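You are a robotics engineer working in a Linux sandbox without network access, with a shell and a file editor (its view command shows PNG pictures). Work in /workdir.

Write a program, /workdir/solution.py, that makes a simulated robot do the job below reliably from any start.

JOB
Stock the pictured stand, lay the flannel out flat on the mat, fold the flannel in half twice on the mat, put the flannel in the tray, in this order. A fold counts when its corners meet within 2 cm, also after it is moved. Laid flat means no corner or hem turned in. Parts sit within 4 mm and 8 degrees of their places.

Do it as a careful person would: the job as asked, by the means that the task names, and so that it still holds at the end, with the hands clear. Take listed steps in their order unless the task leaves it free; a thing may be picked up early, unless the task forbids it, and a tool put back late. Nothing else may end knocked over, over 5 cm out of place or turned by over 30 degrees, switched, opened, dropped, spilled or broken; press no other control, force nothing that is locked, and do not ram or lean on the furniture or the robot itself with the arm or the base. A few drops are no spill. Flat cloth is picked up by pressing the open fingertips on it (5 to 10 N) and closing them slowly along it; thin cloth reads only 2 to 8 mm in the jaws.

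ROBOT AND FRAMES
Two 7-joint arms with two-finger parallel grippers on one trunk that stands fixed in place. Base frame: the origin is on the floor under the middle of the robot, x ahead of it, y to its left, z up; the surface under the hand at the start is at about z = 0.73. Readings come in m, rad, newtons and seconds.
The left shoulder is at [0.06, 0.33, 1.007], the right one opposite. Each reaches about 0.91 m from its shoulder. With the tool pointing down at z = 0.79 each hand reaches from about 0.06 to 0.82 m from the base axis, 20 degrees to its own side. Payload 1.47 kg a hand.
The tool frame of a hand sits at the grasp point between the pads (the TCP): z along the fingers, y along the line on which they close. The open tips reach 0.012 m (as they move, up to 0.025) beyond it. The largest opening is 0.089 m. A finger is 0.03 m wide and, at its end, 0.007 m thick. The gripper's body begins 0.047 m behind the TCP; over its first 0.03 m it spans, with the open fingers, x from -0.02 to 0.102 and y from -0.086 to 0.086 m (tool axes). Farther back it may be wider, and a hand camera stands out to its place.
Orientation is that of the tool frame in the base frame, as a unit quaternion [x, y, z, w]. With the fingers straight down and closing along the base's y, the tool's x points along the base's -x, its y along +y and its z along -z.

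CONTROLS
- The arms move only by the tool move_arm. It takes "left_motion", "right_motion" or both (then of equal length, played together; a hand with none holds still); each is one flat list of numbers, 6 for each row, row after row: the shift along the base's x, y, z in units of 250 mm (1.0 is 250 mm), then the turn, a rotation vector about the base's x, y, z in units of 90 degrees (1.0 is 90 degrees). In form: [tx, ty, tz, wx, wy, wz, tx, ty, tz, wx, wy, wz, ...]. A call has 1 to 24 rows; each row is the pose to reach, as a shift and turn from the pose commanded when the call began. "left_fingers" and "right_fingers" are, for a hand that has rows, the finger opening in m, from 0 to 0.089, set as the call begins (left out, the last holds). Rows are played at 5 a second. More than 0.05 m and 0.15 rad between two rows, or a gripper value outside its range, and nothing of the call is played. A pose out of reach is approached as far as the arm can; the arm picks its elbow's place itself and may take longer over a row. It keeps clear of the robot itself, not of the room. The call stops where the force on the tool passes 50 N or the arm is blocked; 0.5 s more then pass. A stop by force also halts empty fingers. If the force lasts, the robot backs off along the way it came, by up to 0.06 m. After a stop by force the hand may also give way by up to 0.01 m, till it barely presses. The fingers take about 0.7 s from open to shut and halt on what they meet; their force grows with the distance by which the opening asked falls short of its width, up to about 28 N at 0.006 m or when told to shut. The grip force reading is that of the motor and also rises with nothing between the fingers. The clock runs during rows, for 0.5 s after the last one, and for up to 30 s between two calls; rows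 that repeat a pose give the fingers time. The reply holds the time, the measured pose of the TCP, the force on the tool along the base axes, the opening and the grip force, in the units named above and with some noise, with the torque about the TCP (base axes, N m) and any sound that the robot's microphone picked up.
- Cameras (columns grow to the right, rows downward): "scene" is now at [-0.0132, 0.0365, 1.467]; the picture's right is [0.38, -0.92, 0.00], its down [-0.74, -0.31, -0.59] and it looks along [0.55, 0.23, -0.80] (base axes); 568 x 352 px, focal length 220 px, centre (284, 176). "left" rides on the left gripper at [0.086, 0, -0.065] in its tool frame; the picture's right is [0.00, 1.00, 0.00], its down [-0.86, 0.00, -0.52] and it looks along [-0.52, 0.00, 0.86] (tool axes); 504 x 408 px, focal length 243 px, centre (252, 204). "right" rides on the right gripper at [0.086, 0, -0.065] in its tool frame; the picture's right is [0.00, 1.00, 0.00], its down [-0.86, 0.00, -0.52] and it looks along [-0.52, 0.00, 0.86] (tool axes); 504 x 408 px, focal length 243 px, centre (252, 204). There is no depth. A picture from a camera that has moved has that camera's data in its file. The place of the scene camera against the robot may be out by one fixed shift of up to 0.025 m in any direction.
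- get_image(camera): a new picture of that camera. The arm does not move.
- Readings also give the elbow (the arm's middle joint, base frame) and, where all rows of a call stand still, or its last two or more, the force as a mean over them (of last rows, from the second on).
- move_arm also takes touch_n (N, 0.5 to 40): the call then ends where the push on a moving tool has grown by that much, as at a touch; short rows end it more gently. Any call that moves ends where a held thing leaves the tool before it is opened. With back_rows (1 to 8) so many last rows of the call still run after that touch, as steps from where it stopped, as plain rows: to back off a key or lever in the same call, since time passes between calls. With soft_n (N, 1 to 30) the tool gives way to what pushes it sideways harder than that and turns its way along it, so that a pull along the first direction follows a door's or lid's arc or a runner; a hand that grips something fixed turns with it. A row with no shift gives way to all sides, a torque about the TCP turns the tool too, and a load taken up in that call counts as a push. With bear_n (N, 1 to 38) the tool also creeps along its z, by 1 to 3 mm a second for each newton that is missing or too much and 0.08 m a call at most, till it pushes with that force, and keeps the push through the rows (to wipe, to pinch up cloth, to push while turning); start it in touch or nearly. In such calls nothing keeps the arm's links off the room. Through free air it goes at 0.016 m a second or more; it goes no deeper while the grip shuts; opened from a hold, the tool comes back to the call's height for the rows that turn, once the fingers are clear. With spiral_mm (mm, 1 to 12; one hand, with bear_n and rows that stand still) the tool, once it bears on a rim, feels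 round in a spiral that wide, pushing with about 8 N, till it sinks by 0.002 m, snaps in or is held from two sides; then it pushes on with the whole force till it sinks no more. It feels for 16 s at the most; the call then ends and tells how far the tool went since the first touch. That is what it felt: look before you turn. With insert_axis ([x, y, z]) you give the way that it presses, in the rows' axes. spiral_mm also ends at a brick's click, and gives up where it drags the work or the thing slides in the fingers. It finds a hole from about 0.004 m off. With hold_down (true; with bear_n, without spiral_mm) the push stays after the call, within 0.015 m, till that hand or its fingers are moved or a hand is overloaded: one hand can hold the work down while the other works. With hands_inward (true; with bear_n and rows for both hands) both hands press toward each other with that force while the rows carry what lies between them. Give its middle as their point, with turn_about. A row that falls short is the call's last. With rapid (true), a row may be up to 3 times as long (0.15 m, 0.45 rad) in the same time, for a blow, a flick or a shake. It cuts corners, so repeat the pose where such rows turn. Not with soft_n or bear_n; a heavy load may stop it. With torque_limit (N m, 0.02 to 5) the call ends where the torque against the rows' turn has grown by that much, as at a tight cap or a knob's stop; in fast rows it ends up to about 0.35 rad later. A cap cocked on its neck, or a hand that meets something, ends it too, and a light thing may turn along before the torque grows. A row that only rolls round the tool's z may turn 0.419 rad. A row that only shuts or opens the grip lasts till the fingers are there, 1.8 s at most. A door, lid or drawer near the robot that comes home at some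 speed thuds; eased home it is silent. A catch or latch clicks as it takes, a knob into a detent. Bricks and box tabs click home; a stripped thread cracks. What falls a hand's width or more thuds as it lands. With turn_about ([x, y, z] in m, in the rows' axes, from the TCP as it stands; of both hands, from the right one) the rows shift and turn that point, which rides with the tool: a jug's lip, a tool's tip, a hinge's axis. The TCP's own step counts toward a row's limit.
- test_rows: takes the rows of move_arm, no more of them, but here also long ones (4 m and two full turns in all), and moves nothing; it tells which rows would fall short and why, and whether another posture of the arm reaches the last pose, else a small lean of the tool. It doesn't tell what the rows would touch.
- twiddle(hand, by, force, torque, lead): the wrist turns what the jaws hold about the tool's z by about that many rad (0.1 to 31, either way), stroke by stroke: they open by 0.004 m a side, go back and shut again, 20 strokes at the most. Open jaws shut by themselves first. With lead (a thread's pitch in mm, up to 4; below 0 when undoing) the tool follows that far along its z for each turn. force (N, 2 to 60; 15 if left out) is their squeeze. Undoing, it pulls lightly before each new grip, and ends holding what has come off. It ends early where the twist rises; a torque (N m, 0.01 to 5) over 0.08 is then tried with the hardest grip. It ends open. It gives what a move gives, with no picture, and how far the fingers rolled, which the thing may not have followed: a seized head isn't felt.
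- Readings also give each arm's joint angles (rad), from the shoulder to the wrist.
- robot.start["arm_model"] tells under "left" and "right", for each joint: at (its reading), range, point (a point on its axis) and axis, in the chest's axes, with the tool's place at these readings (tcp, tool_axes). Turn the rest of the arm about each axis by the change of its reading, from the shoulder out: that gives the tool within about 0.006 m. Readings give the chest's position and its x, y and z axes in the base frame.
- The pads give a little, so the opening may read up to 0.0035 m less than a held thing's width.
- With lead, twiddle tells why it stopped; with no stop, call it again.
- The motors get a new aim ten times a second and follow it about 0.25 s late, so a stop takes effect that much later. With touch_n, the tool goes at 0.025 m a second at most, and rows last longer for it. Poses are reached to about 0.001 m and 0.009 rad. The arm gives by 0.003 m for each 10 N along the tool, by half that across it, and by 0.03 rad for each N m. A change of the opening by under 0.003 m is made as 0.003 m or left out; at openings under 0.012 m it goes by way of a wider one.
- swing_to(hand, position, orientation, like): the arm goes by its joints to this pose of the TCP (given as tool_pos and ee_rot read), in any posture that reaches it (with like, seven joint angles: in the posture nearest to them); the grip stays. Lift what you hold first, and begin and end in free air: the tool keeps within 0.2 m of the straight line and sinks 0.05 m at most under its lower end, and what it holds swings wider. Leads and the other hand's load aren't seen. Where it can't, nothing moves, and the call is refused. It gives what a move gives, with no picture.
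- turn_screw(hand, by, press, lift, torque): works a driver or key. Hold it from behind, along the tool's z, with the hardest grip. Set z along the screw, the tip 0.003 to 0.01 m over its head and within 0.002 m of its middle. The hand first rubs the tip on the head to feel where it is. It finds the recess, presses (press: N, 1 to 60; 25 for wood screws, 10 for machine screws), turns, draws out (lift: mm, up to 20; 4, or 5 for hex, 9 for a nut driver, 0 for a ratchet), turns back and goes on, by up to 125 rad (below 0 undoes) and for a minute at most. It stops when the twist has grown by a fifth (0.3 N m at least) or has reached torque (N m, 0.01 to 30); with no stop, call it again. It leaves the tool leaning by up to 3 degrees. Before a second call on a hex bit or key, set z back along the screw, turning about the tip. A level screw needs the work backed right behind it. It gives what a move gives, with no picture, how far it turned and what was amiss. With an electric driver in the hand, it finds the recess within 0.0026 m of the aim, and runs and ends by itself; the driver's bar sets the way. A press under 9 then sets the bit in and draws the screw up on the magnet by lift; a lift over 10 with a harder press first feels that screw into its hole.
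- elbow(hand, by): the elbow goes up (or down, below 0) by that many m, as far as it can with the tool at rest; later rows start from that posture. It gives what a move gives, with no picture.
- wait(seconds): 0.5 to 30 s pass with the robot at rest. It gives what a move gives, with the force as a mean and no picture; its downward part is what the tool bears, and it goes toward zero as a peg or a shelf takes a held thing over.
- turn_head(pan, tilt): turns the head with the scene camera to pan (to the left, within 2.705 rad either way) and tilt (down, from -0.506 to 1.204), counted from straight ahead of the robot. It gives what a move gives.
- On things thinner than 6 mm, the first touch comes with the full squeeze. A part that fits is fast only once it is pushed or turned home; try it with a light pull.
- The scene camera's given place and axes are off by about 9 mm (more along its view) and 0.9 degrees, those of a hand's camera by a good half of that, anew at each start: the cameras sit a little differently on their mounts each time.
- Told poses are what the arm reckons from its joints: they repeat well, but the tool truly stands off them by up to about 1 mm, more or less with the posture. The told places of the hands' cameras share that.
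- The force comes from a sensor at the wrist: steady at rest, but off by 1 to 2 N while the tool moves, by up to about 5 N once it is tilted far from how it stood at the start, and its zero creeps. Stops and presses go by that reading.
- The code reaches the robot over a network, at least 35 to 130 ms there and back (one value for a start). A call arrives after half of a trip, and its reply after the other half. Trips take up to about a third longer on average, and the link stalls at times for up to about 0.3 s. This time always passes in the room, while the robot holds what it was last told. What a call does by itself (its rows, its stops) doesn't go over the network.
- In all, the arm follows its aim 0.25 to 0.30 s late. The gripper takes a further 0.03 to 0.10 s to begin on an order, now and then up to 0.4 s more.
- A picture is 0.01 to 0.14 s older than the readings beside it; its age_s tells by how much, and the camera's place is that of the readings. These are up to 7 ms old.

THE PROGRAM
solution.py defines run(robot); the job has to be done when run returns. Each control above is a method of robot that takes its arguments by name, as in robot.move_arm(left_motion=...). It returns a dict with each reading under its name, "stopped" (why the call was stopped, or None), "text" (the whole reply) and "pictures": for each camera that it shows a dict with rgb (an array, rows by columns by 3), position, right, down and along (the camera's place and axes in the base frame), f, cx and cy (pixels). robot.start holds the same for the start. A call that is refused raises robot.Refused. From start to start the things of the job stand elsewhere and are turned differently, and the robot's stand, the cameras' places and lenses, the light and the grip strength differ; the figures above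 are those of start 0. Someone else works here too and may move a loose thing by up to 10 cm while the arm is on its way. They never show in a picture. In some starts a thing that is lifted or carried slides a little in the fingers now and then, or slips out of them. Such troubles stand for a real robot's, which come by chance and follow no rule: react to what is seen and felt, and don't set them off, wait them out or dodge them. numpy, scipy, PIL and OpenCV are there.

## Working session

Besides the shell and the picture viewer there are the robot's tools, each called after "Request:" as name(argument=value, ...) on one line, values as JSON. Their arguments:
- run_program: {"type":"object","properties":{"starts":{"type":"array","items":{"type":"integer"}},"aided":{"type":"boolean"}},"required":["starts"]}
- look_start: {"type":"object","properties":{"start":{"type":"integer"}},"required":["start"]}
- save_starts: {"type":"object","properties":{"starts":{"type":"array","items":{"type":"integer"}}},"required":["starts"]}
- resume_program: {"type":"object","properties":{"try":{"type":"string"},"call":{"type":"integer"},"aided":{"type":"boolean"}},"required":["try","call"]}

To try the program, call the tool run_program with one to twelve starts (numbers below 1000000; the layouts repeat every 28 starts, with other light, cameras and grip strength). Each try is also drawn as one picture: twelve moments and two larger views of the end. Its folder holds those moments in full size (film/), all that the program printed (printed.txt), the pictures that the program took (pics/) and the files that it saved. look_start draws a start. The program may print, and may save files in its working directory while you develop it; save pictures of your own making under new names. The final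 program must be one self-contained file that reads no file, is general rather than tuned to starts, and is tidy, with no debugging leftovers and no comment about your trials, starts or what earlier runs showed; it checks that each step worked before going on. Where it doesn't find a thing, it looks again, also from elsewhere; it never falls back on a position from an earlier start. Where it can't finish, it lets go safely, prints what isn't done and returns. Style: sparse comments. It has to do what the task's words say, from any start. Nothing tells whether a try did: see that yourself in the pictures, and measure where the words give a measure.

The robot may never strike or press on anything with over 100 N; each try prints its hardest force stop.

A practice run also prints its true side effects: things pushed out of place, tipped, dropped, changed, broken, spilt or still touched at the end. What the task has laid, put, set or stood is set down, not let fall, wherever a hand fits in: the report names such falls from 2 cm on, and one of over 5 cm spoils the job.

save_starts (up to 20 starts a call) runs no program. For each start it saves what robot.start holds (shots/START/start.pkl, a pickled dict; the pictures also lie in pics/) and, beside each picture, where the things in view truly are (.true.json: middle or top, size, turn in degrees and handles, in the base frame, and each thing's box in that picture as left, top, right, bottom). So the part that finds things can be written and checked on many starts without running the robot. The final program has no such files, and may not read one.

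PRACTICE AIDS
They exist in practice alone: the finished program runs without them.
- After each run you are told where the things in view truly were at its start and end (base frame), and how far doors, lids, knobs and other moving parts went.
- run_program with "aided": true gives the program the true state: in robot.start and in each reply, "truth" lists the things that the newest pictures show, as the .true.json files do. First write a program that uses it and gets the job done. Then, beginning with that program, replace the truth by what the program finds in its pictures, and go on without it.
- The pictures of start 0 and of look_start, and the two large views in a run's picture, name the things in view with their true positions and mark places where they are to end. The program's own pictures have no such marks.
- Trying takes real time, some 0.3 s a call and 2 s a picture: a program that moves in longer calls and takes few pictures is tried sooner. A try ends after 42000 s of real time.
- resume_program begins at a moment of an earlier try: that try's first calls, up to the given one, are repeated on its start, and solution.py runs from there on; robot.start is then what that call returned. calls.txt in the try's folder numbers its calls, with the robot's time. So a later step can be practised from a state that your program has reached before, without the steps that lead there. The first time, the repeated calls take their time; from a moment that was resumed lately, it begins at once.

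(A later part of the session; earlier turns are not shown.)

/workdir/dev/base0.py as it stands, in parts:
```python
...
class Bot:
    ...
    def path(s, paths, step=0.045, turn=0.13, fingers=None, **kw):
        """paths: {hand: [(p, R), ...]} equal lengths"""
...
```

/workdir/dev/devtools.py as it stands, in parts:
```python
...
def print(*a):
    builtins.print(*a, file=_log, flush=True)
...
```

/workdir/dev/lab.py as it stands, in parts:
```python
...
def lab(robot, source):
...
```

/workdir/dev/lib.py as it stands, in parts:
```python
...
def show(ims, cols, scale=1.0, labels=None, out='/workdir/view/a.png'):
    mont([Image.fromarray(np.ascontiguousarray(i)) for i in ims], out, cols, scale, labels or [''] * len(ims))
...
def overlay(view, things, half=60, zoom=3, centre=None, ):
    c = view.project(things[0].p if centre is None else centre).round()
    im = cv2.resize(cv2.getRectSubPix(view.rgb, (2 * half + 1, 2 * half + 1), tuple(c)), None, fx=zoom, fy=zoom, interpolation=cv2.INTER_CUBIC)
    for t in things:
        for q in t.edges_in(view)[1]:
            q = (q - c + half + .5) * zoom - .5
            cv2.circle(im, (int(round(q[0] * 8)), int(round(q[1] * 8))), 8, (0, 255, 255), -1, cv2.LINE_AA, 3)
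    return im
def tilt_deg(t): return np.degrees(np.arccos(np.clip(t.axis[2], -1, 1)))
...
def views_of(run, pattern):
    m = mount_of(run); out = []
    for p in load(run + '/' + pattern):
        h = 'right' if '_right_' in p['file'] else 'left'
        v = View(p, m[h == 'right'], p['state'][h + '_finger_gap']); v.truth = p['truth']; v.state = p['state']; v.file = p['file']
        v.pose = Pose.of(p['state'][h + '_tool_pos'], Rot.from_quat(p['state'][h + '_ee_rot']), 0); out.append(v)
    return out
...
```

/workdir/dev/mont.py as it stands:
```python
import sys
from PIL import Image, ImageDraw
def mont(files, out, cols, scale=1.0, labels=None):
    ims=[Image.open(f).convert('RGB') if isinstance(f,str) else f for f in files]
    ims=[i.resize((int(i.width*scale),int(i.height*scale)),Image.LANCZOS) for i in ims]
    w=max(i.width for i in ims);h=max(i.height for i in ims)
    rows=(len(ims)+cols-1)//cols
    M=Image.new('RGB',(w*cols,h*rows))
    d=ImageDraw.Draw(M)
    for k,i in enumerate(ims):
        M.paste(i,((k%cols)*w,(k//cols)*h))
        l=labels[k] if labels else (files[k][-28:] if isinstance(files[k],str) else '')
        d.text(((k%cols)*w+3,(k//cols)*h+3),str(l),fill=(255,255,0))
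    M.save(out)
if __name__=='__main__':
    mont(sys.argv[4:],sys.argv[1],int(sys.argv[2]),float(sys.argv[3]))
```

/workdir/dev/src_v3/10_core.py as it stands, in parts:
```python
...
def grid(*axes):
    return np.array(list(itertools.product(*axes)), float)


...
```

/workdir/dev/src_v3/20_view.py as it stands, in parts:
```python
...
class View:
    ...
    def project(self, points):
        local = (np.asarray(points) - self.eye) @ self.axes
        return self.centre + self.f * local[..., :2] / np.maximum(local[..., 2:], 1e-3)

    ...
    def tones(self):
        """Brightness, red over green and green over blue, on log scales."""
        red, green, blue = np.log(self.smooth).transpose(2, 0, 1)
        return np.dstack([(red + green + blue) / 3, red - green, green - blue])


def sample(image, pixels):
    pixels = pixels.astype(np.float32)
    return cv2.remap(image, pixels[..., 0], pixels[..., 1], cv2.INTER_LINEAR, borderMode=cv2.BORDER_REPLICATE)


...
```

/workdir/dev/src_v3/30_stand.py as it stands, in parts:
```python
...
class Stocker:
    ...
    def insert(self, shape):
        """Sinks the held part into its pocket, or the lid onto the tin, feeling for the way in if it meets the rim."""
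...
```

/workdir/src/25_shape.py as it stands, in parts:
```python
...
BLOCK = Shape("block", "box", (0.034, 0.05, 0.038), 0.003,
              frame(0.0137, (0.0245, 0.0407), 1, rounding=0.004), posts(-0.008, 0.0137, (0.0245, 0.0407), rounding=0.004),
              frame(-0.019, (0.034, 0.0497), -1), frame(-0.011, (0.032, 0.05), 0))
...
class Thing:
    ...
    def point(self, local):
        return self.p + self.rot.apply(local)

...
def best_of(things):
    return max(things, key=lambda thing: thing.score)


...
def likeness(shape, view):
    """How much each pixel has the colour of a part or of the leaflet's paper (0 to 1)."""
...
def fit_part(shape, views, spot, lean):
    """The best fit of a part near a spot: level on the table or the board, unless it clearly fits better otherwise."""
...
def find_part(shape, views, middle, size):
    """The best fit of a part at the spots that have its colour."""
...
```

```bash
cd /workdir; sed -n 266,345p src/25_shape.py; ls runs/035_start69/*.pkl | sed -n 30,75p | xargs -n1 basename | tr '\n' ' '; grep -n "inspect" runs/035_start69/trace.txt | grep -c get_image
```

```text
def middle_of(views, colours, spot, radius):
    """Where the sight lines to the middles of a patch of colour meet."""
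    for _ in range(4):
        normal, pulled = 0.02 * np.outer(UP, UP) + 1e-6 * np.eye(3), 0.02 * spot[2] * UP + 1e-6 * spot
        for view, colour in zip(views, colours):
            offsets = grid(*[np.linspace(-1, 1, 21)] * 2)
            pixels = view.project(spot) + offsets * view.f * radius / norm(spot - view.eye)
            weights = sample(colour, pixels[None])[0] * view.shows(pixels) * (norm(offsets) < 1) + 1e-6
            ray = unit(view.rays(weights @ pixels / weights.sum()))
            across = (np.eye(3) - np.outer(ray, ray)) * min(1, weights.mean() / 0.1)
            normal, pulled = normal + across, pulled + across @ view.eye
        spot = np.linalg.solve(normal, pulled)
    return spot


def fit_part(shape, views, spot, lean):
    """The best fit of a part near a spot: level on the table or the board, unless it clearly fits better otherwise."""
    level, propped = attitudes(shape, lean)
    flat = best_of(fit(settled(shape, rot, spot, floor), views, (8, 6, 4, 3, 2), RESTING) for rot in level for floor in (TABLE, BOARD_TOP))
    flat = fit(flat, views, (3, 2, 2, 1.5), RESTING)
    free = best_of(fit(Thing(shape, spot - rot.apply(coloured_point(shape)), rot), views, (6, 5, 4, 3, 2)) for rot in propped)
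    free = best_of(fit(guess, views, (3, 2, 2, 1.5)) for guess in (free, flat))
    differs = norm(free.p - flat.p) > 0.005 or np.abs(free.rot.as_matrix()[2]).max() < 0.997
    return free if differs and free.score > flat.score + 0.04 else flat


def coloured_point(shape):
    return vec(0, 0, 0.012 if shape is TIN else 0)


def find_part(shape, views, middle, size):
    """The best fit of a part at the spots that have its colour."""
    colours = [likeness(shape, view) for view in views]
    plan = Plan(middle, size, 0.003, BOARD_TOP + shape.size[2] * 0.5)
    heat = mean_on(plan, views, colours)
    heat = cv2.GaussianBlur(heat, (0, 0), 3.5) - cv2.GaussianBlur(heat, (0, 0), 12)
    tried = []
    for lean, (col, row) in itertools.product((0.28, 0.45), peaks(heat, 4, 15)):
        if tried and (heat[row, col] < 0.4 * heat.max() or best_of(tried).score > 0.75 and lean > 0.4):
            continue
        spot = middle_of(views, colours, vec(plan.place([col, row]), plan.z), 0.036)
        near = sorted((view for view in views if view.shows(view.project(spot))), key=lambda view: norm(view.eye - spot))[:3]
        guess = fit_part(shape, near, spot, lean)
        inside = guess.point(coloured_point(shape) + grid((-0.007, 0.007), (-0.007, 0.007), (0,)))
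        coloured = [sample(colour, view.project(inside)[None]).mean() for view, colour in zip(views, colours) if view in near]
        guess.score *= rises(np.mean(coloured or [0]), -0.2, 0.4) * (-0.015 < guess.hull()[:, 2].min() - TABLE < 0.06)
        tried.append(guess)
    return best_of(tried)


def find_leaflet(views):
    """The leaflet, from the foot of its bright front."""
    plan = Plan((0.62, 0.2), 1.0, 0.005)
    paper, found = mean_on(plan, views, [likeness(LEAFLET, view) for view in views]), []
    offsets = -plan.cell * grid(np.arange(-55, 56), np.arange(-55, 56))
    for yaw in np.arange(-0.6, 0.6, 0.03):
        ahead, aside = offsets @ heading(yaw), np.abs(offsets @ left_of(heading(yaw)))
        front = (ahead > 0) & (ahead < 0.03) & (aside < 0.21)
        stamp = np.where(front, 1.0, -0.7 * ((np.abs(ahead) < 0.03) & (aside < 0.25))).reshape(111, 111)
        match = cv2.filter2D(paper, -1, (stamp / front.sum()).astype(np.float32), borderType=cv2.BORDER_CONSTANT)
        row, col = np.unravel_index(match.argmax(), match.shape)
        middle = plan.place([col, row]) + heading(yaw) * LEAFLET.size[0] / 2
        found.append(Thing(LEAFLET, vec(middle, TABLE + LEAFLET.size[2] / 2), turned(yaw), match.max()))
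    return best_of(found)


def find_wall(views, board):
    """The y of the wall at the table's left end."""
    plan = Plan((0.5, board.hull()[:, 1].max() + 0.3), 0.56, 0.003)
    return plan.place([np.argmax(-edge_field(plan, views).real.sum(0)), 0])[1]


p104_left_view_of.pkl p107_left_take.pkl p115_left_hover.pkl p121_left_line_up.pkl p125_left_insert.pkl p134_left_view_of.pkl p137_left_view_of.pkl p141_left_view_of.pkl p144_left_view_of.pkl p147_left_view_of.pkl p150_left_view_of.pkl p154_left_view_of.pkl p157_left_view_of.pkl p161_left_view_of.pkl p164_left_view_of.pkl p167_left_view_of.pkl p170_left_view_of.pkl p173_left_view_of.pkl p176_left_view_of.pkl p179_left_view_of.pkl p182_left_view_of.pkl p185_left_view_of.pkl p189_left_view_of.pkl p192_left_view_of.pkl p195_left_view_of.pkl p198_left_view_of.pkl p202_left_view_of.pkl p205_left_view_of.pkl p209_left_view_of.pkl p212_left_view_of.pkl p215_left_view_of.pkl p218_left_view_of.pkl p221_left_view_of.pkl p224_left_view_of.pkl p227_left_view_of.pkl p233_right_view_of.pkl p238_left_view_of.pkl p241_left_view_of.pkl p260_left_view_of.pkl p263_left_view_of.pkl p266_left_view_of.pkl p269_left_view_of.pkl p274_right_take_tip.pkl p282_right_dbgshut.pkl p286_left_take_tip.pkl p294_left_dbgshut.pkl 42
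```

```bash
cd /workdir; python3 - <<'E'
import sys; sys.path.insert(0,'/workdir/dev')
from lib import *
vs=views_of('runs/035_start69','p*_left_view_of.pkl')
vs=[v for v in vs if 130<int(v.file.split('/p')[-1][:3])<230]
ims=[];lab=[]
for v in vs[:18]:
    t=v.truth.get('buffing block'); 
    c=np.array(t['centre']) if t else None
    im=v.rgb.copy()
    if t: cv2.circle(im,tuple(v.project(c).round().astype(int).tolist()),25,(255,0,0),1)
    ims.append(im); lab.append(v.file.split('/')[-1][:4]+' '+str(v.eye.round(2)))
print(t)
show(ims,6,.53,lab)
E
```

```text
{'name': 'buffing block', 'centre': [0.243, 0.655, 0.754], 'size': [0.034, 0.05, 0.038], 'yaw': 135.0, 'tilt': 20, 'foot_top_z': [0.73, 0.777]}
```

View /workdir/view/a.png

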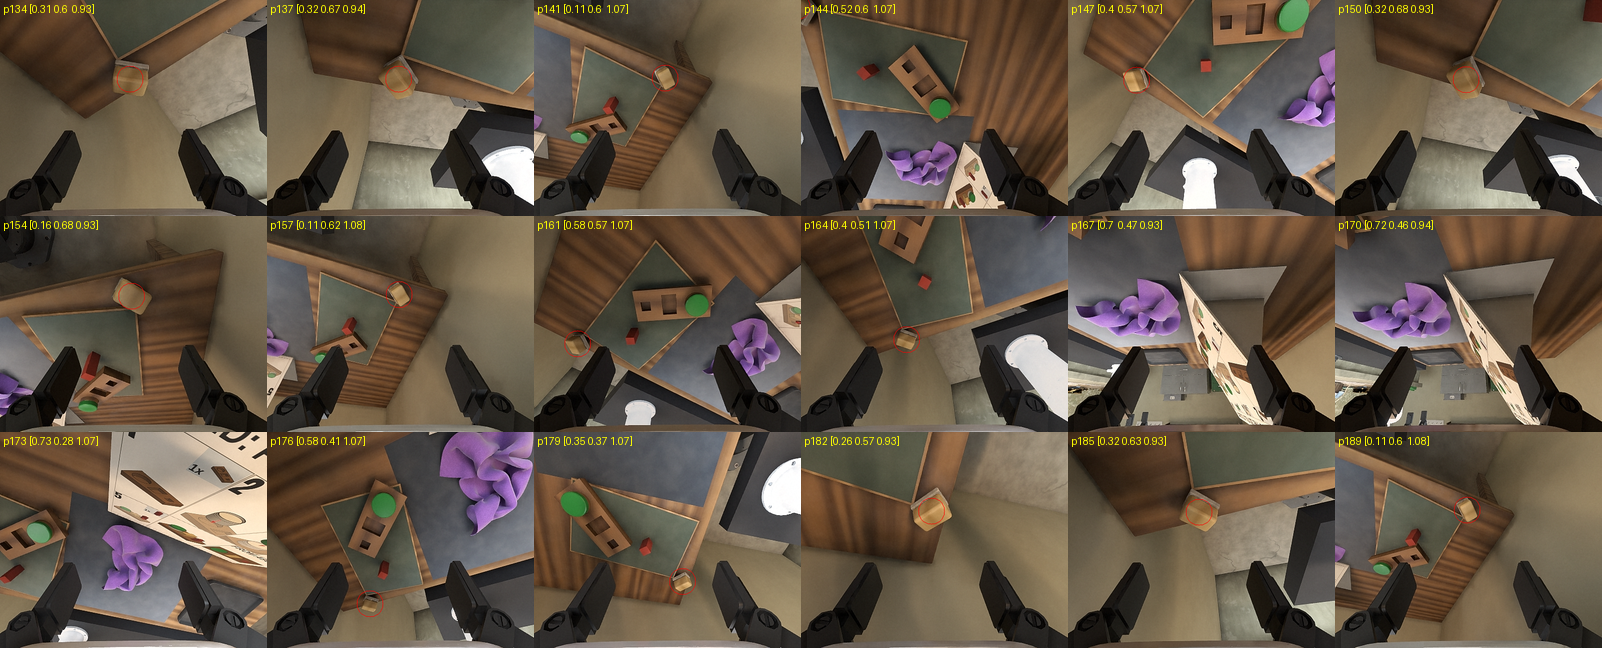

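```bash
cd /workdir; cat > dev/t_block.py <<'E'
import sys; sys.path.insert(0,'/workdir/dev')
from lib import *
V={int(v.file.split('/p')[-1][:3]):v for v in views_of('runs/035_start69','p*_left_view_of.pkl')}
c=np.array([0.243, 0.655, 0.754]); ims=[]
for a,b in ((134,137),(150,154),(182,185)):
    vs=[V[a],V[b]]
    g=best_of(fit_part(BLOCK,vs,c,l) for l in (.28,.45))
    inside = g.point(grid((-0.007, 0.007), (-0.007, 0.007), (0,)))
    print(a,'%.2f'%g.score,(g.p-c)*1000,tilt_deg(g),[sample(likeness(BLOCK,v),v.project(inside)[None]).mean() for v in vs],[(sample(v.tones,v.project(inside)[None])[0].mean(0)-[np.median(v.tones[...,0]),0,0]).round(2) for v in vs])
    f=find_part(BLOCK,vs,c,.34); print('  found %.2f'%f.score,(f.p-c)*1000,tilt_deg(f))
    ims+=[overlay(v,[g],45,3) for v in vs]+[(np.dstack([likeness(BLOCK,vs[0])]*3)*255).astype(np.uint8)[20:293,120:393]]
show(ims,3)
E
python3 dev/t_block.py
```

```text
134 0.87 [-0.7103  0.2073  0.0455] 20.020478587112184 [np.float32(0.018240375), np.float32(0.01532029)] [array([0.06, 0.25, 0.43]), array([0.06, 0.24, 0.45])]
  found 0.22 [-9.8331 -4.5121 -4.363 ] 9.35262170110869e-06
150 0.83 [-0.2392 -0.1335  0.8885] 19.81787916710736 [np.float32(0.08788032), np.float32(0.364636)] [array([0.11, 0.25, 0.44]), array([0.29, 0.2 , 0.32])]
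  found 0.43 [-7.0765 -2.3508 -5.19  ] 1.0029569411827041e-05
182 0.77 [-0.4357  0.2747  2.5636] 2.399696349200591e-05 [np.float32(0.25044692), np.float32(0.11514167)] [array([0.2 , 0.28, 0.51]), array([0.13, 0.26, 0.47])]
  found 0.49 [-0.408   0.2241  2.7168] 1.3633671807462767e-05
```

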